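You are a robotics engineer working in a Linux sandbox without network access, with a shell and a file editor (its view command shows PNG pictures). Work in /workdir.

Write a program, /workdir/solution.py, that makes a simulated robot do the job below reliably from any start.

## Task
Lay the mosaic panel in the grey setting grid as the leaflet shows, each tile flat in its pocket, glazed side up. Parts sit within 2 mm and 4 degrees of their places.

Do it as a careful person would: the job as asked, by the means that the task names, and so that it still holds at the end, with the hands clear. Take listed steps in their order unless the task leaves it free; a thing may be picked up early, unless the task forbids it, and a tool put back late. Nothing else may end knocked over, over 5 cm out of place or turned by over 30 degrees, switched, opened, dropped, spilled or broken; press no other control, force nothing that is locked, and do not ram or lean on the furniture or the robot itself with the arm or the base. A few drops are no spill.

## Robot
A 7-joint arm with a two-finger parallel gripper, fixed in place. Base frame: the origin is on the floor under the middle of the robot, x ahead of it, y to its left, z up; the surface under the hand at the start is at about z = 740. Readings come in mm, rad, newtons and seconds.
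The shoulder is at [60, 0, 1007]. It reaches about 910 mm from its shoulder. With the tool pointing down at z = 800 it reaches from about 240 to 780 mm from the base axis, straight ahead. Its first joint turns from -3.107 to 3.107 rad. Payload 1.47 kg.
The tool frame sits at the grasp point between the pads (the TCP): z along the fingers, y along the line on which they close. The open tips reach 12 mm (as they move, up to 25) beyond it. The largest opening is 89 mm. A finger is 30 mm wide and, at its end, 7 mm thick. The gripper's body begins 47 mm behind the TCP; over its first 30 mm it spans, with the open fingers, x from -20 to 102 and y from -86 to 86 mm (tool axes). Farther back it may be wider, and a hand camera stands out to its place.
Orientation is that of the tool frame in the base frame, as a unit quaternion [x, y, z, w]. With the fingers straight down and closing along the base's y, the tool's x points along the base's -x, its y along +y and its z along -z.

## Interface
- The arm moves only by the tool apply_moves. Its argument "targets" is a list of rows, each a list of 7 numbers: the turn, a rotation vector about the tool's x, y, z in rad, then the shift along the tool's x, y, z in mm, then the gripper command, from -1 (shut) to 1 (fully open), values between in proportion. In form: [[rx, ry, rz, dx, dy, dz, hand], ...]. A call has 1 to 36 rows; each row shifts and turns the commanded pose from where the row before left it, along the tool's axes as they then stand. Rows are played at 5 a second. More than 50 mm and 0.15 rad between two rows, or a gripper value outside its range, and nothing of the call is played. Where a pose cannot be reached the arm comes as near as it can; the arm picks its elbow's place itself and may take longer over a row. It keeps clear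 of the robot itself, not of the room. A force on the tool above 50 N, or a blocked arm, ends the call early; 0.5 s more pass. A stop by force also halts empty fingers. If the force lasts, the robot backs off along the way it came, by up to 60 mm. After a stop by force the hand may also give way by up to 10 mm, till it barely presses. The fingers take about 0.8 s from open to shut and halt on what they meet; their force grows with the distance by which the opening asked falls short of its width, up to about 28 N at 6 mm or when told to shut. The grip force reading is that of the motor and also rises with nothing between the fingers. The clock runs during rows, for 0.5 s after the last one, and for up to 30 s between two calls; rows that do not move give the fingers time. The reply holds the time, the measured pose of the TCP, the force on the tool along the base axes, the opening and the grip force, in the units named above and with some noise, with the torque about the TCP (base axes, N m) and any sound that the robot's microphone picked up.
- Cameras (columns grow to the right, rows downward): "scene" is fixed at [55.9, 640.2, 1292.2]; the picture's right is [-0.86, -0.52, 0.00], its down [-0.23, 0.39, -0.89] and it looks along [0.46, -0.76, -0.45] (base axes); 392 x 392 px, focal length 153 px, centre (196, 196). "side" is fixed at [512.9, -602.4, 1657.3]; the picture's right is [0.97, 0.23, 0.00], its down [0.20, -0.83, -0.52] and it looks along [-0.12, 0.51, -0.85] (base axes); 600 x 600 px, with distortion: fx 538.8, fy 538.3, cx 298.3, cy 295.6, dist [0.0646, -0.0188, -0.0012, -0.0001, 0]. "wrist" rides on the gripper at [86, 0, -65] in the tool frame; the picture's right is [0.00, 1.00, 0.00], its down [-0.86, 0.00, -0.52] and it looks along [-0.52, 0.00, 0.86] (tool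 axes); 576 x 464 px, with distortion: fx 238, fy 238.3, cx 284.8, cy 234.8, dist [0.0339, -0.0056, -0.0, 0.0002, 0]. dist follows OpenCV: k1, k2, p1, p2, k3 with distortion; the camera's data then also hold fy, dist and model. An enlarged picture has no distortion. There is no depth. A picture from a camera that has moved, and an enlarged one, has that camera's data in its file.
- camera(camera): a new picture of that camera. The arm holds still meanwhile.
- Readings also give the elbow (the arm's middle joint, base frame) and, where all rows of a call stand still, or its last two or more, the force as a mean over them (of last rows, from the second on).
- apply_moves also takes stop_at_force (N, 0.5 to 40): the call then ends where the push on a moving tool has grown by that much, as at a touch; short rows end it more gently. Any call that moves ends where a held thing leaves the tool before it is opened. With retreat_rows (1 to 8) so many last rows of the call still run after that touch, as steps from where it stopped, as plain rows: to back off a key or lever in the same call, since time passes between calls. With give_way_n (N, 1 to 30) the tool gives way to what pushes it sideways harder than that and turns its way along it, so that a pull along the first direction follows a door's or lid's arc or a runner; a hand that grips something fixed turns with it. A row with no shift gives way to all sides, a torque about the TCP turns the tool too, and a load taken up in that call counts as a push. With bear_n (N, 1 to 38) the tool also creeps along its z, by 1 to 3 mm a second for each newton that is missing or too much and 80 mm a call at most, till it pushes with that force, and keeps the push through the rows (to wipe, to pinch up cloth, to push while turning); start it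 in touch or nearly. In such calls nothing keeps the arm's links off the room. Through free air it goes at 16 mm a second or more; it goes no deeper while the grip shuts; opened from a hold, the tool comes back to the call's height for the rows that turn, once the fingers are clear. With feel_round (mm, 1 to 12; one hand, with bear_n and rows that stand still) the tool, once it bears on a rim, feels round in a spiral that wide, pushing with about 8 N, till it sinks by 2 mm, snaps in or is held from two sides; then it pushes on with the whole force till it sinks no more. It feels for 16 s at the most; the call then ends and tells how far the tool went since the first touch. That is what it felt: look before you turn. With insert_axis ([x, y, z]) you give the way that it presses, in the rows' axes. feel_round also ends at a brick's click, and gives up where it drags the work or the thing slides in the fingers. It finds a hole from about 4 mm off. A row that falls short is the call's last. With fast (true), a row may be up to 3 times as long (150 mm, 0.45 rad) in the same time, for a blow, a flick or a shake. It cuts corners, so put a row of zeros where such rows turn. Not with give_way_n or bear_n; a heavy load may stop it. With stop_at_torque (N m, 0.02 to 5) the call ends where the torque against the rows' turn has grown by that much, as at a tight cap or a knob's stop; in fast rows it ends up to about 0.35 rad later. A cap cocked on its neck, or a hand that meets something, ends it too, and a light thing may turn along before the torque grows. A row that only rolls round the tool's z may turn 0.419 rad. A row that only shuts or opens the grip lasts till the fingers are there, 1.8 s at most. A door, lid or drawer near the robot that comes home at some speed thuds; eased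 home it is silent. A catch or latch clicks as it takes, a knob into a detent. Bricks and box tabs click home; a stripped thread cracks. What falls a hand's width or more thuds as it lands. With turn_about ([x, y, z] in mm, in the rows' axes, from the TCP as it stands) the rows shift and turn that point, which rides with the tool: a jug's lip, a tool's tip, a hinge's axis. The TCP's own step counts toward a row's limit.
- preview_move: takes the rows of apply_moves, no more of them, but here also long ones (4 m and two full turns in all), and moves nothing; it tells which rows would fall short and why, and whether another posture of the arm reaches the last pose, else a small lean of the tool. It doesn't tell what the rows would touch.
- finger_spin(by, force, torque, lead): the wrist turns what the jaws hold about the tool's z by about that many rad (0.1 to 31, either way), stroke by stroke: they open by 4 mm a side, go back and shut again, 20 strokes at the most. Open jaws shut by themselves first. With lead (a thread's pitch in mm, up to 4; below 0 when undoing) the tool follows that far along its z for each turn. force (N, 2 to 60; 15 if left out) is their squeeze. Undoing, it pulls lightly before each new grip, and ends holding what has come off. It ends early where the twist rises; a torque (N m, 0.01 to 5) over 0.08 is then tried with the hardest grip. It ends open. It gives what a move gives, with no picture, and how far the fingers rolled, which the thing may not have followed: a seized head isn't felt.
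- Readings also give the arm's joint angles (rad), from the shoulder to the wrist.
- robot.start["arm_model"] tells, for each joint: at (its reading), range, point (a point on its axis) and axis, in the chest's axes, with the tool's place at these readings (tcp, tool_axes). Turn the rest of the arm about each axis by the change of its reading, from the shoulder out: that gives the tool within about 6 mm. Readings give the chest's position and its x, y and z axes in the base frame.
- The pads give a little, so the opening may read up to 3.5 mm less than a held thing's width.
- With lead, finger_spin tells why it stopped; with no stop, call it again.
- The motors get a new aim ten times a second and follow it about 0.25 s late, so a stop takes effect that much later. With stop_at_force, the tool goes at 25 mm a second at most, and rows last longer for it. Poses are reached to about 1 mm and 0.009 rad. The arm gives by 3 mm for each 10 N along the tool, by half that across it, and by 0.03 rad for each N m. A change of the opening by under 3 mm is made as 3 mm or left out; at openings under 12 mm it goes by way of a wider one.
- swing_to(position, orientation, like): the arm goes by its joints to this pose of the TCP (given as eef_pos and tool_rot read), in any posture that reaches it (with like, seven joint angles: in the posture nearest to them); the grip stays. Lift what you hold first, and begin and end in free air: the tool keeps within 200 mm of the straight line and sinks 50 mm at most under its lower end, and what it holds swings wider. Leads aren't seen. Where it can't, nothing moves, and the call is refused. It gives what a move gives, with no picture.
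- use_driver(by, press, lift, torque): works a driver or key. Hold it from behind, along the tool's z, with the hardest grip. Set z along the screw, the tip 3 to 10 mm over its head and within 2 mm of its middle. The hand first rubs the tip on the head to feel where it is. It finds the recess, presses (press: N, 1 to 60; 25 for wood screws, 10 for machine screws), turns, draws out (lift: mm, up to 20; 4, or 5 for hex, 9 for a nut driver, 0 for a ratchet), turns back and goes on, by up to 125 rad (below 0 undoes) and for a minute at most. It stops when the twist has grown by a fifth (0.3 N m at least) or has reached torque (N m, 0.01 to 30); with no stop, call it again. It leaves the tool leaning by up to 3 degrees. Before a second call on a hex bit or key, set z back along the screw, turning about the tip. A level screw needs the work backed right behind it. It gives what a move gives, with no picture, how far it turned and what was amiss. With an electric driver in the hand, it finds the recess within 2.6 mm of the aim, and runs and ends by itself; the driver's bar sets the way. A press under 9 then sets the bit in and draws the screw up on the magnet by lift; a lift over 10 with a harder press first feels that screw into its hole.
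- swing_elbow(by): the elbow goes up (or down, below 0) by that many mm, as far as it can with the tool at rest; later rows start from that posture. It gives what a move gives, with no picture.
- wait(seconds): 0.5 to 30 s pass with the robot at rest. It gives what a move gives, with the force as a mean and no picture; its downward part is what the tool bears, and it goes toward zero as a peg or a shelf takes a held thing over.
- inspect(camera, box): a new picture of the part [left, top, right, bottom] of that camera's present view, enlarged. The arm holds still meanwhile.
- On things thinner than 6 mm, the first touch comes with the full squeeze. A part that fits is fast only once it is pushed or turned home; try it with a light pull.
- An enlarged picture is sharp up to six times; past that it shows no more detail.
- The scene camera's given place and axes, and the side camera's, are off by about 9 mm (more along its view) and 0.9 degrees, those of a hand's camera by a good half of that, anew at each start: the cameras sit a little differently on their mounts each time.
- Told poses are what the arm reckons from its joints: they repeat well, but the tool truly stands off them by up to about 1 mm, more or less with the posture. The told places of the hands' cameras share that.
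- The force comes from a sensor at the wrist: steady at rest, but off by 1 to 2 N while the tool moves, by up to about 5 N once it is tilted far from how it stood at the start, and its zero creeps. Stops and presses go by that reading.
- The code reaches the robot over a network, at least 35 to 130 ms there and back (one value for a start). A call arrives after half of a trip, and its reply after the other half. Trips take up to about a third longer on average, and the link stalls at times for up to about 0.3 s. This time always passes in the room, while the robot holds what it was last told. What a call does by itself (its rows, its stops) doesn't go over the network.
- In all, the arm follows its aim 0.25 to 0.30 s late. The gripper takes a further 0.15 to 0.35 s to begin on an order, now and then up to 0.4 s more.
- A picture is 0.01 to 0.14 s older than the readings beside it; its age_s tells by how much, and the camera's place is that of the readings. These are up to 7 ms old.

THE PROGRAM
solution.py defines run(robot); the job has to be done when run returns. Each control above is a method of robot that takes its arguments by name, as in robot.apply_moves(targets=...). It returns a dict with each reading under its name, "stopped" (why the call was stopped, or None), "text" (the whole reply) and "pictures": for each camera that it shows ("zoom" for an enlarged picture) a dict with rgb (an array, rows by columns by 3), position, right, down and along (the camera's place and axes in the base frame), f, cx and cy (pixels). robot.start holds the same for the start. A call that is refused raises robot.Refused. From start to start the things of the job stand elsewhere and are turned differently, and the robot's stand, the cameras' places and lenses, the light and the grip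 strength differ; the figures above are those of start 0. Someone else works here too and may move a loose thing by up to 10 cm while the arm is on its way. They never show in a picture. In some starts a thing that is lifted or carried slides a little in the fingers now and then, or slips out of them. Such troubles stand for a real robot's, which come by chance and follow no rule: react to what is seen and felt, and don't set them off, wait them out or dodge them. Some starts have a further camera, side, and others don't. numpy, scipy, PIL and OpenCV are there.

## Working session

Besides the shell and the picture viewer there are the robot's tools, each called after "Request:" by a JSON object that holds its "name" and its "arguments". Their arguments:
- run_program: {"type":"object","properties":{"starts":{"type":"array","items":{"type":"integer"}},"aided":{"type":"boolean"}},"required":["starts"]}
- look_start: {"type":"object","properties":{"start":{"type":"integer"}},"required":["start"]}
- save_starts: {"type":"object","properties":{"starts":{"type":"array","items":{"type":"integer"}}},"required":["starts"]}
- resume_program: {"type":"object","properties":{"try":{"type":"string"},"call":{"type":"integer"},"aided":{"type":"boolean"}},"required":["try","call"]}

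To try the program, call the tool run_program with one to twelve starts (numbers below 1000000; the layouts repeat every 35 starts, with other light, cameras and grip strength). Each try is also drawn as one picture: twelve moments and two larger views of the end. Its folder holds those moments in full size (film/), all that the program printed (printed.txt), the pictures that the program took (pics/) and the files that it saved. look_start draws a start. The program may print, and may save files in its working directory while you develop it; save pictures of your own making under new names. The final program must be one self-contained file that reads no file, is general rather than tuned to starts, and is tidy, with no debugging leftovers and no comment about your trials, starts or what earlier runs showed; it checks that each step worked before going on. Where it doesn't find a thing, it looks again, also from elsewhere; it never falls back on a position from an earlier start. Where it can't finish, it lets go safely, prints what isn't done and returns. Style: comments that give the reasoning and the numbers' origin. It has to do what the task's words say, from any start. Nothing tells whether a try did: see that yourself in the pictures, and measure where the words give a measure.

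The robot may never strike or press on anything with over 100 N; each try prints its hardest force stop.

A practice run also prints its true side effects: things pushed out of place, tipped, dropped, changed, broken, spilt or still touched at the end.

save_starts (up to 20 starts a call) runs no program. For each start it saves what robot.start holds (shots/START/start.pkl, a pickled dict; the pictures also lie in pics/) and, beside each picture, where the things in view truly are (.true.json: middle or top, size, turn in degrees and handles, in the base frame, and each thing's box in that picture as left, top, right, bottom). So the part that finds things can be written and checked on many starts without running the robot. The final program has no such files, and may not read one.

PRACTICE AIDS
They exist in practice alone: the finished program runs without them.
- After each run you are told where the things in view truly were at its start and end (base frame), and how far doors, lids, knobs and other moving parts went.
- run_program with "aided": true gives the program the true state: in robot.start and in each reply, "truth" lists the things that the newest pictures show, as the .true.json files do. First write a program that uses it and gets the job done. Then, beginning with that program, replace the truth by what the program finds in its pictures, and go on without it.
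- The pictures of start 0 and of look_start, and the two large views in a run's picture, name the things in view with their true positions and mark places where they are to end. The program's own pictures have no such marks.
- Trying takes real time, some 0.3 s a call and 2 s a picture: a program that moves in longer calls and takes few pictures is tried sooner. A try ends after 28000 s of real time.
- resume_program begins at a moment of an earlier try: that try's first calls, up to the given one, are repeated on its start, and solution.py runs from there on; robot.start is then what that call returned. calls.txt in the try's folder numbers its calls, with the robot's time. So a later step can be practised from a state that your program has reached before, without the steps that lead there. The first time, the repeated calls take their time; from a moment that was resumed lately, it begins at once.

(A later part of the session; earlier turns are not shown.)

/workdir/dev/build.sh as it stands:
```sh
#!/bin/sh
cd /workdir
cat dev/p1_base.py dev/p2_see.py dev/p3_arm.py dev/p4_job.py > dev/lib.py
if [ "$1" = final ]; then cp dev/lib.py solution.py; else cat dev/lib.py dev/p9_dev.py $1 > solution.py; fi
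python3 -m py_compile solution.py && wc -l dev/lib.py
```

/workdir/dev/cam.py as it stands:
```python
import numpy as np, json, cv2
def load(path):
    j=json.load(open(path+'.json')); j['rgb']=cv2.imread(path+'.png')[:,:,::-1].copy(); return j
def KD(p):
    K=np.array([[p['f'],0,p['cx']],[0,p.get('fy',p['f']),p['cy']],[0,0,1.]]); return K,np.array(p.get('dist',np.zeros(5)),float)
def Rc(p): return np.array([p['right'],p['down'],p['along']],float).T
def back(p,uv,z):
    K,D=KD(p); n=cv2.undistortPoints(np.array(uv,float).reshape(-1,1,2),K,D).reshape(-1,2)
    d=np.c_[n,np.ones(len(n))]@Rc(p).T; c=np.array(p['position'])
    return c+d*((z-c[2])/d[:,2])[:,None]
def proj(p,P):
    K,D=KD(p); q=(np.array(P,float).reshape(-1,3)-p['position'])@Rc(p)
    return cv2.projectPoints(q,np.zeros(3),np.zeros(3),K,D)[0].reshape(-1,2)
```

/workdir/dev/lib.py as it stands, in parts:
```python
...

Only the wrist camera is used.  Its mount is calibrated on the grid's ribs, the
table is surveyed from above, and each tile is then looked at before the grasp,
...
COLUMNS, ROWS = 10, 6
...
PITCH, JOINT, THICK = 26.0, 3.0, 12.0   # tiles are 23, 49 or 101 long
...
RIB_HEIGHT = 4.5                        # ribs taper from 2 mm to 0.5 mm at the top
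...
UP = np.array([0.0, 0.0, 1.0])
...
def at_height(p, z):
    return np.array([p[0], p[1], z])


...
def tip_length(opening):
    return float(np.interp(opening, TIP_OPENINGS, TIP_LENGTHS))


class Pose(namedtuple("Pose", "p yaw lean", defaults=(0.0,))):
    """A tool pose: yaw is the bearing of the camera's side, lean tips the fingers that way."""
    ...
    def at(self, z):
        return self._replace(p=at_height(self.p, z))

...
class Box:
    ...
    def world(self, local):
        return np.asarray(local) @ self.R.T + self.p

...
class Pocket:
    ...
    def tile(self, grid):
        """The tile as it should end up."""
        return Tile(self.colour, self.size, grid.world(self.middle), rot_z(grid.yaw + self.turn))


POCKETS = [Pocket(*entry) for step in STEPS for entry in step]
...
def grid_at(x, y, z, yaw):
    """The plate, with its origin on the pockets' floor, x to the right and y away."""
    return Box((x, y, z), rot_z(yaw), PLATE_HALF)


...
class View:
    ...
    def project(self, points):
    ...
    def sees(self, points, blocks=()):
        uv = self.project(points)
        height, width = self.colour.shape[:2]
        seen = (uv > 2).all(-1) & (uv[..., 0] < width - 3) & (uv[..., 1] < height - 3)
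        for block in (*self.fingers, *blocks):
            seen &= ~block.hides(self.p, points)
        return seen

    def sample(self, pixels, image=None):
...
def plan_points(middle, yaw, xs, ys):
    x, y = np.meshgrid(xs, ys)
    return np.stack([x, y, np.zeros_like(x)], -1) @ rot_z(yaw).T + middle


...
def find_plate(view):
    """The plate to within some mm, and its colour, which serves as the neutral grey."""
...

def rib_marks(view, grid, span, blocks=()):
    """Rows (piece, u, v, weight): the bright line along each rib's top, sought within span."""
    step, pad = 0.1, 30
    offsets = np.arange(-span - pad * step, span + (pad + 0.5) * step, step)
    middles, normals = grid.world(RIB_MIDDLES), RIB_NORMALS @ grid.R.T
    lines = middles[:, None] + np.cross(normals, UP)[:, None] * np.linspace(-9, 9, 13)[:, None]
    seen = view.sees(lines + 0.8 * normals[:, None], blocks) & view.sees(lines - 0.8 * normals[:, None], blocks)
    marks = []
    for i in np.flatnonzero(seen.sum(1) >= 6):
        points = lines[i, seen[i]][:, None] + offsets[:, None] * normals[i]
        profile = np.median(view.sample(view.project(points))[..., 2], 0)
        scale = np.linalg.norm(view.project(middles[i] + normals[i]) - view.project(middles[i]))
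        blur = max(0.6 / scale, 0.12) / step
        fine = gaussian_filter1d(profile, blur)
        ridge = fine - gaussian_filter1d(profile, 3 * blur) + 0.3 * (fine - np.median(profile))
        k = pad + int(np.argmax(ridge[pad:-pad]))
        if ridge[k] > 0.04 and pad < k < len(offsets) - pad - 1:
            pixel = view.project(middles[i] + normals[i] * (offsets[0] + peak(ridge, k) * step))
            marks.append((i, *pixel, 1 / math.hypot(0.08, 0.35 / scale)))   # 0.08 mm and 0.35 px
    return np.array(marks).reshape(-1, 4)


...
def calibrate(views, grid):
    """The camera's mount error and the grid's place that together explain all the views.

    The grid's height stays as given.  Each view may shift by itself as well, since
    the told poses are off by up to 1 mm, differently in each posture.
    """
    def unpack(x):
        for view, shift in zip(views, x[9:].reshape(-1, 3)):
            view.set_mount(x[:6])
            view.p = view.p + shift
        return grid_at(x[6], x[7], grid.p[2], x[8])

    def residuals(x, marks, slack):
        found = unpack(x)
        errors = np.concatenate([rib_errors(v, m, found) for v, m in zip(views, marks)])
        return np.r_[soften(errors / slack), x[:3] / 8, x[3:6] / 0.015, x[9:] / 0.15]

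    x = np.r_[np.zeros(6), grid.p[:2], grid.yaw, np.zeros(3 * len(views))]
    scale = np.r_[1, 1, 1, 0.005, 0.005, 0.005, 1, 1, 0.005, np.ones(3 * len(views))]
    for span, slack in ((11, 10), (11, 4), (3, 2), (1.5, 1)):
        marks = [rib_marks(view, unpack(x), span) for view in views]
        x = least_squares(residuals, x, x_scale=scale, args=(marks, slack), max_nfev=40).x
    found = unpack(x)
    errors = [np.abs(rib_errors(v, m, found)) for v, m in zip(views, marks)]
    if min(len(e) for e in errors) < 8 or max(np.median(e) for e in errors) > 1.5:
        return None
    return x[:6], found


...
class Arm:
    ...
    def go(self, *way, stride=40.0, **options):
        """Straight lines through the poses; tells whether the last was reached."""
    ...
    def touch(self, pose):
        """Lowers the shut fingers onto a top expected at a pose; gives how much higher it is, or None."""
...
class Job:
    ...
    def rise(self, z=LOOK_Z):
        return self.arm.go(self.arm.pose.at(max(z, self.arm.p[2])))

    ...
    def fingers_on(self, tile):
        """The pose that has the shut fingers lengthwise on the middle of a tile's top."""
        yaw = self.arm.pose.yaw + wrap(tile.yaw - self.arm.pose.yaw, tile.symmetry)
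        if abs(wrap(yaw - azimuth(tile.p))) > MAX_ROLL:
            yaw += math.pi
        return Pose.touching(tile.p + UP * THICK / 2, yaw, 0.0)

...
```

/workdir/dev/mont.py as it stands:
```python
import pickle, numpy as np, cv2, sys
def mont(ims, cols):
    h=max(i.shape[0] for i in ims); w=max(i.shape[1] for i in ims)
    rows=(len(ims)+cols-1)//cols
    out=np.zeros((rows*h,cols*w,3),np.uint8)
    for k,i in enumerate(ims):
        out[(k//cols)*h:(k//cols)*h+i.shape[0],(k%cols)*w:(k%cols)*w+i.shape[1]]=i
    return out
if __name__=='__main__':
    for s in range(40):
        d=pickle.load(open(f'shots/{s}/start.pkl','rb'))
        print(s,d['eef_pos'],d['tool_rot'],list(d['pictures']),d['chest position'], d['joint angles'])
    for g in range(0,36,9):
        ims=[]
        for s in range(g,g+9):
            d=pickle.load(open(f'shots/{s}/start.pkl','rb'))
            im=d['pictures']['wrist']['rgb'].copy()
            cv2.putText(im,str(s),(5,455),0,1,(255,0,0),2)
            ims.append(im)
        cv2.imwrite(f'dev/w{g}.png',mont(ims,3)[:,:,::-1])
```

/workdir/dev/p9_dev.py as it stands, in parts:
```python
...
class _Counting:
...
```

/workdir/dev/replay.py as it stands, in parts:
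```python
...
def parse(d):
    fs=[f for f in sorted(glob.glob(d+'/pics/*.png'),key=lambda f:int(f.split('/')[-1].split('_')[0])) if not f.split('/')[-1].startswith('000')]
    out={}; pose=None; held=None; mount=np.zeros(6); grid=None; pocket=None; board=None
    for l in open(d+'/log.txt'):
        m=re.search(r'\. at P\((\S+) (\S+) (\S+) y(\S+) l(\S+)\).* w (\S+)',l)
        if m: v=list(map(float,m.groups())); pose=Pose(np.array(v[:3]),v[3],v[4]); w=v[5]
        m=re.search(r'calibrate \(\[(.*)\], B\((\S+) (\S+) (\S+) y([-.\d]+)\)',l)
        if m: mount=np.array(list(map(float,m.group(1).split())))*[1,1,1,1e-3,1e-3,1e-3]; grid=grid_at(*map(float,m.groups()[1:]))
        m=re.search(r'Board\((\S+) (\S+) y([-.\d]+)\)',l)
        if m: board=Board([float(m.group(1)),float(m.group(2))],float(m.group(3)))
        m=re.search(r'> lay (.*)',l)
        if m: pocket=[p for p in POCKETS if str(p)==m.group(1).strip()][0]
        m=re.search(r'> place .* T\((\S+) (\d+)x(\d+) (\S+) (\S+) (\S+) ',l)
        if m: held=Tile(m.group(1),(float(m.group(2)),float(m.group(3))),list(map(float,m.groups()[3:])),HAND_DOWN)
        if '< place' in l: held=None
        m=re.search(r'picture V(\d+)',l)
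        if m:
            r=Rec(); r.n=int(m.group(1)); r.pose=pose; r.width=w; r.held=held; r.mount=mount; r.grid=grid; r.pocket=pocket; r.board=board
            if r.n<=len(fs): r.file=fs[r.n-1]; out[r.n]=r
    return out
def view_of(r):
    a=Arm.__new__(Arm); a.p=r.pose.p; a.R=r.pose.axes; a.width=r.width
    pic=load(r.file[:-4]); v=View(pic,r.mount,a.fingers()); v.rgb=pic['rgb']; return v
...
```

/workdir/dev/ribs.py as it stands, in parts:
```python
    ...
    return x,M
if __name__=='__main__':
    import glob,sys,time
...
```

```bash
cd /workdir; python3 - <<'E'
import re
p='dev/p2_see.py'; s=open(p).read()
s=s.replace('''def rib_marks(view, grid, span, blocks=()):''','''def locate_ribs(view, grid):
    """The grid shifted to where its whole pattern fits the view: a single rib looks like the next."""
    reach, pitch = 30, int(PITCH)       # cameras and plate are out by up to 20 together
    pattern = np.zeros((ROWS * pitch + 1, COLUMNS * pitch + 1), np.float32)
    for column, row, columns, rows in (pocket.cells for pocket in POCKETS):
        cv2.rectangle(pattern, (column * pitch, row * pitch), ((column + columns) * pitch, (row + rows) * pitch), 1)
    ys, xs = (np.arange(size + 2 * reach) - size // 2 - reach for size in pattern.shape)
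    light, scale = view.colour[..., 2], view.K[0, 0] / (view.p[2] - grid.p[2])
    ridge = np.clip(cv2.GaussianBlur(light, (0, 0), 0.3 * scale) - cv2.GaussianBlur(light, (0, 0), scale), 0, 0.08)
    ridge = cv2.GaussianBlur(ridge, (0, 0), 0.7 * scale)
    fits = []
    for lift in range(-reach, reach + 1, 2):
        points = plan_points(grid.p + UP * (RIB_HEIGHT + lift), grid.yaw, xs * 1.0, -ys)
        plan = (view.sample(view.project(points), ridge) - 2 * ridge.mean()) * view.sees(points)
        _, score, _, (x, y) = cv2.minMaxLoc(cv2.matchTemplate(plan, pattern, cv2.TM_CCORR))
        fits.append((score, (x - reach, reach - y, lift)))
    return grid_at(*grid.world(max(fits)[1]), grid.yaw)


def rib_marks(view, grid, span, blocks=()):''')
s=s.replace('''    for span, slack in ((11, 10), (11, 4), (3, 2), (1.5, 1)):
        marks = [rib_marks(view, unpack(x), span) for view in views]
        x = least_squares(residuals, x, x_scale=scale, args=(marks, slack), max_nfev=40).x
    found = unpack(x)
''','''    marks = [rib_marks(view, locate_ribs(view, grid), 4) for view in views]
    for slack, span in ((50, 4), (4, 2.5), (2, 1.5), (1, 1.5)):
        x = least_squares(residuals, x, x_scale=scale, args=(marks, slack), max_nfev=40).x
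        found = unpack(x)
        marks = [rib_marks(view, found, span) for view in views]
''')
open(p,'w').write(s)
E
dev/build.sh >/dev/null
cat > dev/t10.py <<'E'
import sys; sys.path.insert(0,'dev')
from replay import *
import lib, time
from multiprocessing import Pool
def one(d):
    recs=parse(d)
    log=open(d+'/log.txt').read()
    k=log.index('calibrate'); nums=[int(n) for n in re.findall(r'picture V(\d+)',log[:k])]
    m=re.search(r'calibrate \(\[(.*)\], B\((\S+) (\S+) (\S+) y([-.\d]+)\)',log)
    old=list(map(float,m.groups()[1:]))
    g,_=find_plate(view_of(recs[1]))
    cal=[recs[n] for n in nums if 'zoom' in recs[n].file][-5:]
    out=''
    rng=np.random.default_rng(len(d)+int(d.split('start')[1]))
    for k in range(2):
        views=[view_of(r) for r in cal]
        g0=grid_at(*(g.p+k*np.r_[rng.uniform(-9,9,2),0]),g.yaw+k*rng.uniform(-.02,.02))
        t=time.time()
        if k==0: out+=' '.join(str(np.round(locate_ribs(v,g0).p-g0.p).astype(int)) for v in views)
        r=calibrate(views,g0)
        out+=' | '+('None' if r is None else '%s %.4f'%(r[1].p[:2]-old[:2],r[1].yaw-old[3]))
        if k==0 and r: out+=' n %s'%[len(rib_marks(v,r[1],1.5)) for v in views]
    return d[5:]+' '+out+' %.1fs'%(time.time()-t)
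if __name__=='__main__':
    cv2.setNumThreads(1)
    with Pool(8) as p:
        for l in p.map(one,sorted(glob.glob('runs/01[123]*'))): print(l)
E
nproc; OMP_NUM_THREADS=1 python3 dev/t10.py; grep -l "left the tool\|leaves the tool\|slipp" runs/*/log.txt
```

```text
2
runs/009_start0/log.txt
runs/013_start48/log.txt
runs/013_start51/log.txt
runs/013_start54/log.txtmultiprocessing.pool.RemoteTraceback: 
"""
Traceback (most recent call last):
  File "/workdir/dev/t10.py", line 11, in one
    g,_=find_plate(view_of(recs[1]))
    ^^^
TypeError: cannot unpack non-iterable NoneType object
"""

The above exception was the direct cause of the following exception:

Traceback (most recent call last):
  File "/workdir/dev/t10.py", line 27, in <module>
    for l in p.map(one,sorted(glob.glob('runs/01[123]*'))): print(l)
             ~~~~~^^^^^^^^^^^^^^^^^^^^^^^^^^^^^^^^^^^^^^^^
TypeError: cannot unpack non-iterable NoneType object
```

```bash
cd /workdir; grep -n -B8 -A22 "left the tool\|leaves the tool\|slipp" runs/013_start48/log.txt | cut -c1-330 | head -70; grep -n "left the tool\|leaves the tool\|slipp" runs/013_start5[14]/log.txt | cut -c1-330; for d in runs/01[123]*; do echo -n "$d $(grep -m1 -B100 'board Board' $d/log.txt | grep -c picture); "; done
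```

```text
190- 173.1 #127 > lay the white 49 x 49 tile at column 2, row 2
191- 173.1 #127  > pick T(white 49x49 301.0 367.9 746.0 y2.127 t0.000) G(P(301.0 367.9 766.1 y6.840 l0.000) 49/49 open 61)
192- 174.7 #129   . at P(301.1 368.0 830.1 y0.555 l0.003) err [0.14 0.10 0.10] w 60.80 F [0.10 -0.20 -0.30] elb 1291 q7 0.52  
193- 174.7 #130   picture V20
194- 174.7 #130   tiles V20 2 (T(white 49x49 300.7 369.1 746.0 y2.128 t0.000), T(grey 49x23 305.4 503.8 746.0 y0.381 t0.000))
195- 176.1 #131   . at P(300.5 369.5 784.9 y0.555 l-0.001) err [-0.22 0.44 -0.18] w 60.80 F [0.10 -0.10 0.00] elb 1279 q7 0.58  
196- 177.5 #132   . at P(301.2 369.5 766.5 y0.555 l0.001) err [0.48 0.44 0.42] w 60.80 F [0.20 0.00 0.20] elb 1272 q7 0.61  
197- 179.4 #133   . at P(301.4 369.3 766.4 y0.555 l0.001) err [0.44 0.02 0.11] w 48.80 F [0.10 0.00 0.10] elb 1272 q7 0.61  
198: 180.8 #134   . at P(301.5 369.2 805.8 y0.555 l0.005) err [0.10 -0.10 -0.20] w 37.90 F [0.30 0.00 -0.20] elb 1285 q7 0.55 NOT-ARRIVED STOP stopped in row 3: the held thing left the tool; the commanded pose is now the measured one
199- 182.8 #135   . at P(301.5 369.2 805.9 y0.555 l0.005) err [0.00 0.00 0.10] w 60.80 F [0.30 0.10 -0.30] elb 1285 q7 0.55  
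200- 183.6 #136   . at P(301.3 369.3 829.9 y0.555 l0.007) err [-0.20 0.10 -0.10] w 60.80 F [0.00 0.10 -0.20] elb 1291 q7 0.52  
201- 183.6 #136  < pick = None
202- 183.6 #136  > pick T(white 49x49 360.7 -259.4 746.0 y0.119 t0.000) G(P(360.7 -259.4 766.1 y4.831 l0.000) 49/49 open 61)
203- 187.6 #138   . at P(360.2 -259.6 829.6 y-1.455 l0.001) err [-0.54 -0.19 -0.40] w 60.80 F [-0.10 0.10 0.00] elb 1300 q7 0.75  
204- 187.6 #139   picture V21
205- 187.6 #139   tiles V21 1 (T(white 49x49 360.2 -258.4 746.1 y0.122 t0.000))
206- 188.9 #140   . at P(360.4 -258.4 784.8 y-1.452 l-0.006) err [0.24 -0.02 -0.36] w 60.80 F [0.10 0.00 0.20] elb 1292 q7 0.69  
207- 190.3 #141   . at P(359.5 -258.1 766.0 y-1.443 l0.006) err [-0.66 0.28 -0.16] w 60.80 F [0.00 0.00 0.10] elb 1287 q7 0.67  
208- 192.1 #142   . at P(360.0 -258.2 765.9 y-1.443 l0.006) err [0.17 0.04 -0.18] w 48.80 F [0.20 -0.10 0.00] elb 1287 q7 0.67  
209- 193.3 #143   . at P(360.0 -258.1 806.2 y-1.443 l0.006) err [0.00 0.10 0.20] w 48.80 F [0.00 -0.10 -0.90] elb 1297 q7 0.72  
210- 193.3 #143  < pick = T(white 49x49 0.1 -0.0 19.8 y0.000 t0.000)
211- 193.3 #143  > place the white 49 x 49 tile at column 2, row 2 T(white 49x49 0.1 -0.0 19.8 y0.000 t0.000)
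212- 197.3 #145   . at P(441.5 229.1 806.8 y0.008 l0.000) err [1.25 0.87 0.80] w 48.80 F [0.10 0.20 -0.60] elb 1285 q7 0.60  
213- 198.7 #146   . at P(440.3 228.1 787.4 y0.008 l-0.004) err [0.05 -0.13 -0.50] w 48.80 F [0.10 -0.20 -0.90] elb 1280 q7 0.63  
214- 198.7 #147   picture V22
215- 198.7 #147   fit (V22) T(white 49x49 439.9 227.5 767.7 y0.009 t0.005) share 1.00 d [-0.40 -0.52 0.11] r [0.00 0.11 0.06]
216- 198.7 #147   refit 16 [0.74 -0.10 0.41] yaw 0.4
217- 200.0 #148   . at P(441.6 229.0 789.5 y0.008 l-0.002) err [0.23 0.38 1.17] w 48.80 F [-0.20 -0.20 -0.70] elb 1280 q7 0.63  
218- 201.2 #149   . at P(440.8 227.5 788.4 y-0.000 l0.008) err [-0.57 -1.12 0.07] w 48.80 F [0.10 -0.10 -0.70] elb 1280 q7 0.65  
219- 202.4 #150   . at P(441.9 228.6 788.5 y0.008 l-0.002) err [0.53 -0.02 0.17] w 48.80 F [0.10 -0.30 -0.60] elb 1279 q7 0.63  
220- 203.8 #151   . at P(442.0 228.6 788.5 y0.008 l-0.002) err [0.37 -0.01 0.09] w 49.90 F [0.10 -0.20 -0.10] elb 1279 q7 0.63  
runs/013_start51/log.txt:52:  57.9 #47   . at P(631.2 -37.1 805.7 y-1.518 l0.003) err [0.62 -62.36 -0.30] w 0.00 F [0.10 -0.10 -0.10] elb 1229 q7 1.33 NOT-ARRIVED STOP stopped in row 10: the held thing left the tool; the commanded pose is now the measured one
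runs/013_start54/log.txt:381: 344.5 #261   . at P(586.8 243.5 805.8 y-0.180 l-0.002) err [-0.30 0.40 -0.20] w 38.10 F [-0.40 -0.10 -0.30] elb 1227 q7 0.68 NOT-ARRIVED STOP stopped in row 3: the held thing left the tool; the commanded pose is now the measured one
runs/011_start0 2; runs/011_start11 4; runs/011_start23 2; runs/011_start27 2; runs/011_start3 2; runs/011_start31 2; runs/012_start35 3; runs/012_start36 3; runs/012_start37 2; runs/012_start38 2; runs/012_start39 2; runs/012_start40 2; runs/012_start41 2; runs/012_start42 3; runs/012_start43 2; runs/012_start44 2; runs/012_start45 2; runs/012_start46 2; runs/013_start47 2; runs/013_start48 2; runs/013_start49 2; runs/013_start50 2; runs/013_start51 2; runs/013_start52 2; runs/013_start53 3; runs/013_start54 2; runs/013_start55 2; runs/013_start62 3; runs/013_start71 2; runs/013_start74 3; 
```

```bash
cd /workdir; sed -i 's/    g,_=find_plate(view_of(recs\[1\]))/    k1,(g,_)=next((n,f) for n in nums for f in [find_plate(view_of(recs[n]))] if f)/; s/return d\[5:\]+/return d[5:]+" V%d"%k1+/; s/Pool(8)/Pool(2)/' dev/t10.py; OMP_NUM_THREADS=1 python3 dev/t10.py; sed -n 48,100p runs/013_start51/log.txt | cut -c1-170
```

```text
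011_start0 V1 [8 1 8] [-5  5  8] [-5  6  8] [  3 -12   8] [  3 -12   8] | [-0. -0.] 0.0000 n [37, 34, 17, 15, 32] | [-0. -0.] 0.0000 8.5s
011_start11 V3 [11 -2  0] [2 6 4] [3 6 4] [-3 -7  4] [-3 -7  4] | [ 0. -0.] -0.0000 n [38, 35, 17, 18, 34] | [ 0. -0.] -0.0000 7.9s
011_start23 V1 [ 4 -1 -6] [-1  2 -4] [-1  2 -4] [-5 -1 -4] [-5 -1 -4] | [ 0. -0.] -0.0000 n [42, 40, 22, 19, 39] | [ 0. -0.] -0.0000 8.1s
011_start27 V1 [ 5  4 -8] [ 3  3 -4] [ 3  3 -4] [-1 -1 -4] [-1  0 -4] | [-0. -0.] -0.0000 n [42, 36, 17, 20, 36] | [-0. -0.] -0.0000 8.5s
011_start3 V1 [ 7  2 -6] [ 4 -5 -2] [ 4 -5 -2] [ 8  3 -2] [ 9  3 -2] | [-0.  0.] 0.0000 n [41, 39, 20, 20, 35] | [-0.  0.] 0.0000 8.3s
011_start31 V1 [-2  9 -2] [ 4  6 -2] [ 4  6 -4] [ 1 14 -4] [ 0 14 -4] | [-0. -0.] -0.0000 n [42, 39, 20, 19, 35] | [-0.  0.] -0.0000 8.0s
012_start35 V2 [-7 -3 -8] [ -9  -3 -10] [-9 -3 -8] [ -8  -5 -10] [-7 -6 -8] | [-0.  0.] -0.0000 n [43, 44, 21, 23, 44] | [-0.  0.] -0.0000 8.2s
012_start36 V2 [3 6 0] [-8  3  2] [-8  3  4] [-1 -7  2] [-1 -7  2] | [0. 0.] 0.0000 n [42, 37, 17, 18, 38] | [0. 0.] 0.0000 9.0s
012_start37 V1 [ -7   3 -18] [ -9  -1 -12] [ -8  -1 -14] [ -9  -1 -12] [ -9  -1 -14] | [-0. -0.] -0.0000 n [45, 48, 23, 22, 48] | [-0. -0.] -0.0000 8.5s
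012_start38 V1 [ 1 -2  2] [1 1 2] [6 0 0] [-2 -2  2] [-2 -2  2] | [ 0. -0.] -0.0000 n [39, 36, 17, 19, 36] | [ 0. -0.] 0.0000 7.9s
012_start39 V1 [-1 -3 -2] [ 7 -1 -4] [ 7 -1 -4] [-3  4 -2] [-4  5 -4] | [-0. -0.] 0.0000 n [43, 39, 20, 23, 39] | [-0. -0.] 0.0000 8.8s
012_start40 V1 [ 8  2 12] [-3  3 12] [-4  3 10] [  7 -10  12] [ 7 -9 10] | [-0.  0.] -0.0000 n [35, 36, 14, 15, 31] | [-0.  0.] -0.0000 8.5s
012_start41 V1 [ 2 -2 -8] [-9  1 -6] [-8  2 -6] [-8 -8 -8] [-6 -8 -6] | [-0.  0.] 0.0000 n [43, 44, 23, 20, 41] | [-0.  0.] 0.0000 8.7s
012_start42 V2 [-1 -3 -2] [-4 -1 -2] [-4 -1 -2] [-4 -6 -2] [-4 -7 -2] | [-0.  0.] -0.0000 n [42, 39, 19, 23, 42] | [-0.  0.] -0.0000 7.8s
012_start43 V1 [-3  0  0] [ 5  0 -2] [0 1 2] [-3  4  0] [-3  3  0] | [ 0. -0.] 0.0000 n [42, 36, 17, 20, 38] | [ 0. -0.] 0.0000 8.7s
012_start44 V1 [ 2 -6  4] [ -2 -13   6] [  2 -11   4] [ 1 -9  6] [  1 -10   6] | [-0.   -0.01] 0.0000 n [38, 35, 18, 16, 34] | [-0. -0.] 0.0000 8.3s
012_start45 V1 [  4  -1 -10] [ 2 -4 -6] [ 2 -4 -6] [ 2  1 -6] [ 2  2 -6] | [ 0. -0.] 0.0000 n [43, 37, 18, 21, 36] | [ 0. -0.] 0.0000 8.6s
012_start46 V1 [-6 -4 -8] [-2 -4 -8] [-1 -4 -8] [ -6   0 -10] [-5 -1 -8] | [ 0. -0.] 0.0000 n [43, 39, 19, 23, 43] | [ 0. -0.] 0.0001 8.5s
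013_start47 V1 [  3  -1 -10] [-4  5 -6] [-4  5 -6] [-8 -4 -6] [-9 -4 -6] | [-0. -0.] 0.0000 n [42, 43, 23, 22, 44] | [-0. -0.] 0.0000 8.2s
013_start48 V1 [ 6 -1 -2] [4 1 0] [ 4  1 -2] [-2  3  0] [-2  3  0] | [ 0. -0.] -0.0000 n [42, 35, 17, 19, 37] | [ 0. -0.] -0.0000 9.8s
013_start49 V1 [-2 -1 -2] [ 1 13 -2] [ 1 12 -2] [-16   2  -4] [-16   1  -2] | [-12.94  13.03] -0.0025 n [42, 41, 18, 17, 40] | [-12.94  13.03] -0.0025 8.3s
013_start50 V1 [ 1 -2  4] [3 2 4] [3 2 4] [-3  1  4] [-3  0  4] | [-0.  0.] -0.0000 n [38, 35, 17, 19, 36] | [-0.  0.] -0.0000 8.6s
013_start51 V1 [7 0 2] [-4  4  4] [-3  4  4] [-3 -7  4] [-2 -6  4] | [0. 0.] 0.0000 n [42, 36, 18, 18, 36] | [0. 0.] 0.0000 8.1s
013_start52 V1 [ 5 -2  8] [6 2 6] [6 3 6] [ 1 -1  6] [ 1 -1  6] | [0. 0.] -0.0000 n [38, 33, 16, 15, 35] | [0. 0.] -0.0000 9.2s
013_start53 V2 [ -5   1 -20] [  5  -2 -16] [  6  -1 -16] [-10  10 -16] [-11  11 -16] | [-0. -0.] -0.0000 n [44, 41, 22, 24, 42] | [-0. -0.] -0.0000 7.6s
013_start54 V1 [-2 -2  0] [-8 -8 -2] [-8 -8 -2] [ 3 -7 -2] [ 4 -7 -2] | [ 0. -0.] 0.0000 n [42, 43, 18, 22, 37] | [ 0. -0.] 0.0000 7.4s
013_start55 V1 [-10   0 -10] [-18  -5 -10] [-18  -5  -8] [ -5  -8 -10] [ -5  -8 -10] | [-13.   -13.01] -0.0009 n [43, 43, 22, 21, 46] | [-13.   -13.01] -0.0009 7.5s
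013_start62 V2 [ -7  -1 -10] [ -3 -11 -10] [ -3 -11 -10] [  2   4 -10] [  2   4 -10] | [ 0. -0.] -0.0000 n [45, 45, 24, 25, 40] | [ 0. -0.] -0.0000 7.2s
013_start71 V1 [1 2 2] [-1  5  2] [-1  4  0] [-1  0  0] [-1  0  0] | [-0.  0.] -0.0000 n [41, 35, 17, 19, 36] | [-0.  0.] -0.0000 7.5s
013_start74 V2 [ 8  4 -2] [10  7  0] [9 8 0] [-2  5  0] [-2  5  0] | [-0.  0.] -0.0000 n [40, 33, 15, 18, 39] | [-0.  0.] -0.0000 7.4s
  54.8 #45   . at P(643.4 -326.2 806.1 y-1.204 l0.001) err [0.60 0.80 0.10] w 22.70 F [-0.10 -0.10 -0.50] elb 1155 q7 0.59  
  54.8 #45  < pick = T(green 101x23 -0.4 -0.0 22.3 y0.000 t0.000)
  54.8 #45  VEER [1.95 -0.41 -0.02]
  54.8 #45  > place the green 101 x 23 tile at column 1, row 1 T(green 101x23 -0.4 -0.0 22.3 y0.000 t0.000)
  57.9 #47   . at P(631.2 -37.1 805.7 y-1.518 l0.003) err [0.62 -62.36 -0.30] w 0.00 F [0.10 -0.10 -0.10] elb 1229 q7 1.33 NOT-ARRIVED STOP stopped in row 10: the held th
  57.9 #47   TRAVEL-FAILED P(630.6 25.3 806.0 y-1.594 l0.000)
  57.9 #47  < place = False
  57.9 #47  > recover the green 101 x 23 tile at column 1, row 1
  58.8 #48   . at P(630.6 -36.9 829.2 y-1.520 l0.004) err [-0.60 0.20 -0.80] w 0.00 F [-0.20 0.00 -0.40] elb 1238 q7 1.34  
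  64.2 #50   . at P(623.2 -99.4 899.9 y1.437 l0.302) err [0.52 0.12 -0.10] w 88.80 F [0.50 0.00 0.50] elb 1251 q7 -1.81  
  64.2 #51   picture V12
  64.2 #51   tiles V12 3 ()
  64.2 #51   fit (V12) T(green 101x23 634.2 -104.0 764.2 y1.656 t0.032) share 1.00 d [0.05 -0.68 1.67] r [-1.00 -3.02 -0.21]
  64.2 #51   fit (V12) T(green 101x23 638.7 -117.3 763.3 y2.081 t0.037) share 0.05 d [-0.00 0.32 0.77] r [-0.65 3.66 -10.07]
  64.2 #51   fit (V12) T(green 101x23 633.9 -141.0 762.3 y1.279 t0.078) share 0.34 d [3.97 -4.91 -0.19] r [3.01 -7.20 14.56]
  64.2 #51   fit (V12) T(green 101x23 635.1 -94.7 767.4 y1.072 t0.024) share 0.34 d [-0.07 -1.35 4.91] r [2.39 -0.23 -6.20]
  64.2 #51   STRAY V12 T(green 101x23 634.2 -104.0 764.2 y1.656 t0.032)
  70.6 #53   . at P(634.9 -104.0 830.6 y-1.490 l0.003) err [0.67 0.04 0.60] w 35.20 F [0.00 0.10 0.10] elb 1230 q7 1.18  
  71.7 #54   . at P(633.9 -104.9 805.4 y-1.490 l0.001) err [-0.33 -0.86 -0.13] w 35.20 F [0.30 0.50 0.10] elb 1222 q7 1.17  
  73.2 #55   . at P(634.3 -104.0 786.4 y-1.479 l0.001) err [0.07 0.04 -0.13] w 35.20 F [0.00 0.10 0.30] elb 1215 q7 1.15  
  74.7 #56   . at P(634.1 -103.9 786.3 y-1.479 l0.001) err [-0.16 0.12 -0.17] w 22.70 F [0.00 0.10 0.40] elb 1215 q7 1.16  
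  76.0 #57   . at P(633.7 -104.1 817.7 y-1.480 l0.001) err [-0.40 -0.20 -0.30] w 22.70 F [0.20 0.20 -0.30] elb 1227 q7 1.17  
  76.0 #57   > put_aside G(P(634.2 -104.0 786.5 y4.798 l0.000) 101/23 open 35)
  77.6 #59    . at P(706.5 -110.5 817.5 y-1.568 l-0.004) err [0.63 -0.03 -0.20] w 22.70 F [0.20 0.40 -0.10] elb 1171 q7 1.27  
  81.0 #60    . at P(706.9 -111.1 773.0 y-1.568 l-0.003) err [1.03 -0.63 6.64] w 22.70 F [0.00 0.10 0.60] elb 1154 q7 1.26 NOT-ARRIVED STOP stopped in row 13: the force o
  82.3 #61    . at P(706.2 -110.3 772.8 y-1.576 l-0.003) err [-0.70 0.80 -0.20] w 31.20 F [0.00 0.10 0.30] elb 1154 q7 1.26  
  83.4 #62    . at P(705.8 -110.0 829.9 y-1.576 l0.001) err [-0.40 0.30 -0.10] w 31.20 F [0.10 0.20 -0.10] elb 1175 q7 1.28  
  83.4 #62   < put_aside = None
  84.3 #63   . at P(706.2 -110.0 830.1 y-1.576 l0.001) err [0.40 0.00 0.10] w 31.20 F [0.10 0.40 0.30] elb 1175 q7 1.28  
  86.3 #65   . at P(638.1 -41.7 899.3 y-1.672 l0.293) err [-0.38 0.27 -0.70] w 88.80 F [-0.30 -0.20 -0.10] elb 1243 q7 1.70  
  86.3 #66   picture V13
  86.3 #66   tiles V13 2 (T(green 101x23 707.1 -110.1 745.9 y1.563 t0.000))
  86.3 #66  < recover = None
  86.3 #66  > pick T(green 101x23 707.1 -110.1 745.9 y1.563 t0.000) G(P(707.1 -110.1 768.2 y4.704 l0.000) 101/23 open 35)
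  88.6 #68   . at P(707.4 -110.3 830.3 y-1.579 l-0.003) err [0.28 -0.18 0.30] w 35.20 F [0.00 0.10 0.20] elb 1173 q7 1.28  
  88.6 #69   picture V14
  88.6 #69   tiles V14 1 (T(green 101x23 706.8 -110.3 745.8 y1.562 t0.000))
  90.1 #70   . at P(706.9 -109.9 787.4 y-1.579 l-0.003) err [0.11 0.35 0.22] w 35.20 F [0.10 0.00 0.20] elb 1159 q7 1.27  
  91.6 #71   . at P(706.2 -110.2 767.9 y-1.579 l-0.001) err [-0.59 0.05 -0.28] w 35.20 F [0.30 0.10 0.30] elb 1151 q7 1.27  
  92.9 #72   . at P(706.0 -110.0 767.6 y-1.579 l0.004) err [-0.50 0.23 -0.44] w 23.20 F [0.20 0.10 0.30] elb 1153 q7 1.27  
  94.2 #73   . at P(705.9 -109.9 806.3 y-1.579 l0.004) err [-0.10 0.10 0.30] w 23.20 F [0.30 -0.30 -0.30] elb 1165 q7 1.28  
  94.2 #73  < pick = T(green 101x23 0.2 -0.0 21.8 y0.000 t0.000)
  94.2 #73  VEER [3.52 0.71 -0.00]
  94.2 #73  > place the green 101 x 23 tile at column 1, row 1 T(green 101x23 0.2 -0.0 21.8 y0.000 t0.000)
  96.2 #75   . at P(631.5 23.1 805.4 y-1.579 l0.003) err [-0.20 -1.13 -0.60] w 23.20 F [0.30 -0.30 -0.30] elb 1229 q7 1.48  
  97.7 #76   . at P(631.6 24.4 789.6 y-1.579 l-0.001) err [-0.10 0.17 -0.56] w 23.20 F [0.00 0.10 -0.30] elb 1224 q7 1.47  
  97.7 #77   picture V15
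  97.7 #77   fit (V15) T(green 101x23 631.8 24.1 767.9 y-1.581 t0.003) share 1.00 d [0.14 0.15 0.09] r [-0.01 0.17 -0.20]
  97.7 #77   refit 12 [-0.43 0.14 -0.06] yaw 0.1
  99.2 #78   . at P(631.0 25.4 789.8 y-1.571 l-0.001) err [-0.11 0.85 -0.32] w 23.20 F [0.20 0.00 -0.30] elb 1224 q7 1.47  
 100.5 #79   . at P(631.8 24.4 790.7 y-1.571 l-0.001) err [0.69 -0.15 0.58] w 23.20 F [0.10 -0.20 -0.40] elb 1224 q7 1.46  
 101.8 #80   . at P(631.1 24.7 789.6 y-1.571 l-0.001) err [-0.01 0.15 -0.52] w 23.20 F [0.50 0.00 -0.20] elb 1224 q7 1.46  
 103.4 #81   . at P(631.4 24.6 789.9 y-1.571 l-0.001) err [0.30 -0.02 0.04] w 24.30 F [0.50 0.10 0.30] elb 1224 q7 1.46  
```

```bash
cd /workdir; grep "calibrate\|< touch" runs/013_start62/log.txt | head -3 | cut -c1-140; cat > dev/x_exp.py <<'E'

def run(robot):
    job = Job(_Counting(robot)); arm = job.arm
    job.grid = grid_at(435.23, 293.09, 752.0, -0.7827)
    arm.opening = 0.0
    t = POCKETS[0].tile(job.grid)
    arm.go(arm.pose.at(830))
    top = arm.touch(job.fingers_on(t)); print("top", top)
    arm.height_error = top; job.rise()
    away = job.grid.R[:, 1]; right = job.grid.R[:, 0]
    for name, yaw, d, half, toward in (("y side", job.grid.yaw, 7, 11.5, away), ("x side", job.grid.yaw + math.pi / 2, 15, 11.5, away),
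                                       ("x end", job.grid.yaw, 15, 50.5, -right), ("x end2", job.grid.yaw + math.pi, 15, 50.5, -right)):
        for depth in (5.5, 3.5, 2, 1.2):
            z = t.top - depth + tip_length(0)
            edge = at_height(t.p - toward * (half + d), z)
            arm.go(Pose(edge - 6 * toward, yaw).at(z + 15)); arm.go(Pose(edge - 6 * toward, yaw), stride=4)
            arm.go(Pose(edge + 6 * toward, yaw), stride=1.0, stop_at_force=3)
            print(name, "depth %.1f" % (t.top + tip_length(0) - arm.p[2]), "beyond %.2f" % ((arm.p - edge) @ toward), bool(arm.stopped), "F %.1f" % arm.force, "w", arm.width)
            arm.go(Pose(edge - 6 * toward, yaw)); arm.go(arm.pose.at(z + 15))
    job.rise()
E
dev/build.sh dev/x_exp.py
```

```text
  25.5 #23 calibrate ([7.63 1.83 -10.00 -0.75 -4.10 -3.47], B(435.23 293.09 752.00 y-0.7827))
  34.5 #27 < touch P(416.8 311.4 776.4 y0.788 l0.000) = -0.20
  76.5 #59   < touch P(425.8 394.2 788.4 y2.359 l0.000) = -0.10
1476 dev/lib.py
```

Request:
{"name": "resume_program", "arguments": {"try": "013_start62", "call": 60}}

```text
start 62: the program ran to its end; ended at 211 s after 85 calls; force stops 0; side effects: none; picture: runs/015_start62/film.png
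truly, at the start (base frame, mm): green border strip middle [662.0, 223.0, 746.0], turned 95.0 degrees; white half tile middle [763.0, 105.0, 746.0], turned -152.0 degrees; green border strip middle [451.0, 667.0, 746.0], turned 47.0 degrees; yellow half tile middle [442.0, 101.0, 746.0], turned 148.0 degrees; white square tile middle [196.0, 615.0, 746.0], turned 135.0 degrees; grey half tile middle [648.0, 97.0, 746.0], turned -58.0 degrees; blue half tile middle [355.0, 146.0, 746.0], turned -87.0 degrees; grey half tile middle [803.0, 226.0, 746.0], turned 75.0 degrees; blue square tile middle [598.0, 155.0, 746.0], turned -127.0 degrees; yellow square tile middle [827.0, 161.0, 746.0], turned 43.0 degrees; yellow square tile middle [234.0, 324.0, 746.0], turned 162.0 degrees; blue square tile middle [170.0, 372.0, 746.0], turned 56.0 degrees; grey half tile middle [135.0, 657.0, 746.0], turned 148.0 degrees; blue half tile middle [299.0, 209.0, 746.0], turned -89.0 degrees; grey half tile middle [71.0, 443.0, 746.0], turned 0.0 degrees; white square tile middle [585.0, -66.0, 746.0], turned 175.0 degrees
truly, at the end (base frame, mm): green border strip middle [662.0, 223.0, 746.0], turned 95.0 degrees; white half tile middle [763.0, 105.0, 746.0], turned -152.0 degrees; green border strip middle [451.0, 667.0, 746.0], turned 47.0 degrees; yellow half tile middle [442.0, 101.0, 746.0], turned 148.0 degrees; white square tile middle [196.0, 615.0, 746.0], turned 135.0 degrees; grey half tile middle [648.0, 97.0, 746.0], turned -58.0 degrees; blue half tile middle [355.0, 146.0, 746.0], turned -87.0 degrees; grey half tile middle [803.0, 226.0, 746.0], turned 75.0 degrees; blue square tile middle [598.0, 155.0, 746.0], turned -127.0 degrees; yellow square tile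 middle [827.0, 161.0, 746.0], turned 43.0 degrees; yellow square tile middle [234.0, 324.0, 746.0], turned 162.0 degrees; blue square tile middle [170.0, 372.0, 746.0], turned 56.0 degrees; grey half tile middle [135.0, 657.0, 746.0], turned 148.0 degrees; blue half tile middle [299.0, 209.0, 746.0], turned -89.0 degrees; grey half tile middle [71.0, 443.0, 746.0], turned 0.0 degrees; white square tile middle [585.0, -66.0, 746.0], turned 175.0 degrees
top -0.1999999999999318
y side depth 6.2 beyond 1.07 True F 1.1 w 0.0
y side depth 3.4 beyond 1.35 True F 1.5 w 0.0
y side depth 0.2 beyond 2.28 True F 2.9 w 0.0
y side depth 0.2 beyond 2.84 True F 2.8 w 0.0
x side depth 5.9 beyond 0.59 True F 0.5 w 0.0
x side depth 3.7 beyond 0.52 True F 0.9 w 0.0
x side depth 1.6 beyond 0.66 True F 0.9 w 0.0
x side depth 1.6 beyond 0.66 True F 0.6 w 0.0
x end depth 5.3 beyond 0.93 True F 0.5 w 0.0
x end depth 3.8 beyond 0.93 True F 0.8 w 0.0
x end depth 1.8 beyond 0.79 True F 0.8 w 0.0
x end depth 0.9 beyond 0.65 True F 0.7 w 0.0
x end2 depth 5.6 beyond 0.86 True F 1.0 w 0.0
x end2 depth 3.2 beyond 0.72 True F 0.7 w 0.0
x end2 depth 2.0 beyond 1.07 True F 0.5 w 0.0
x end2 depth 1.1 beyond 1.00 True F 0.5 w 0.0
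```

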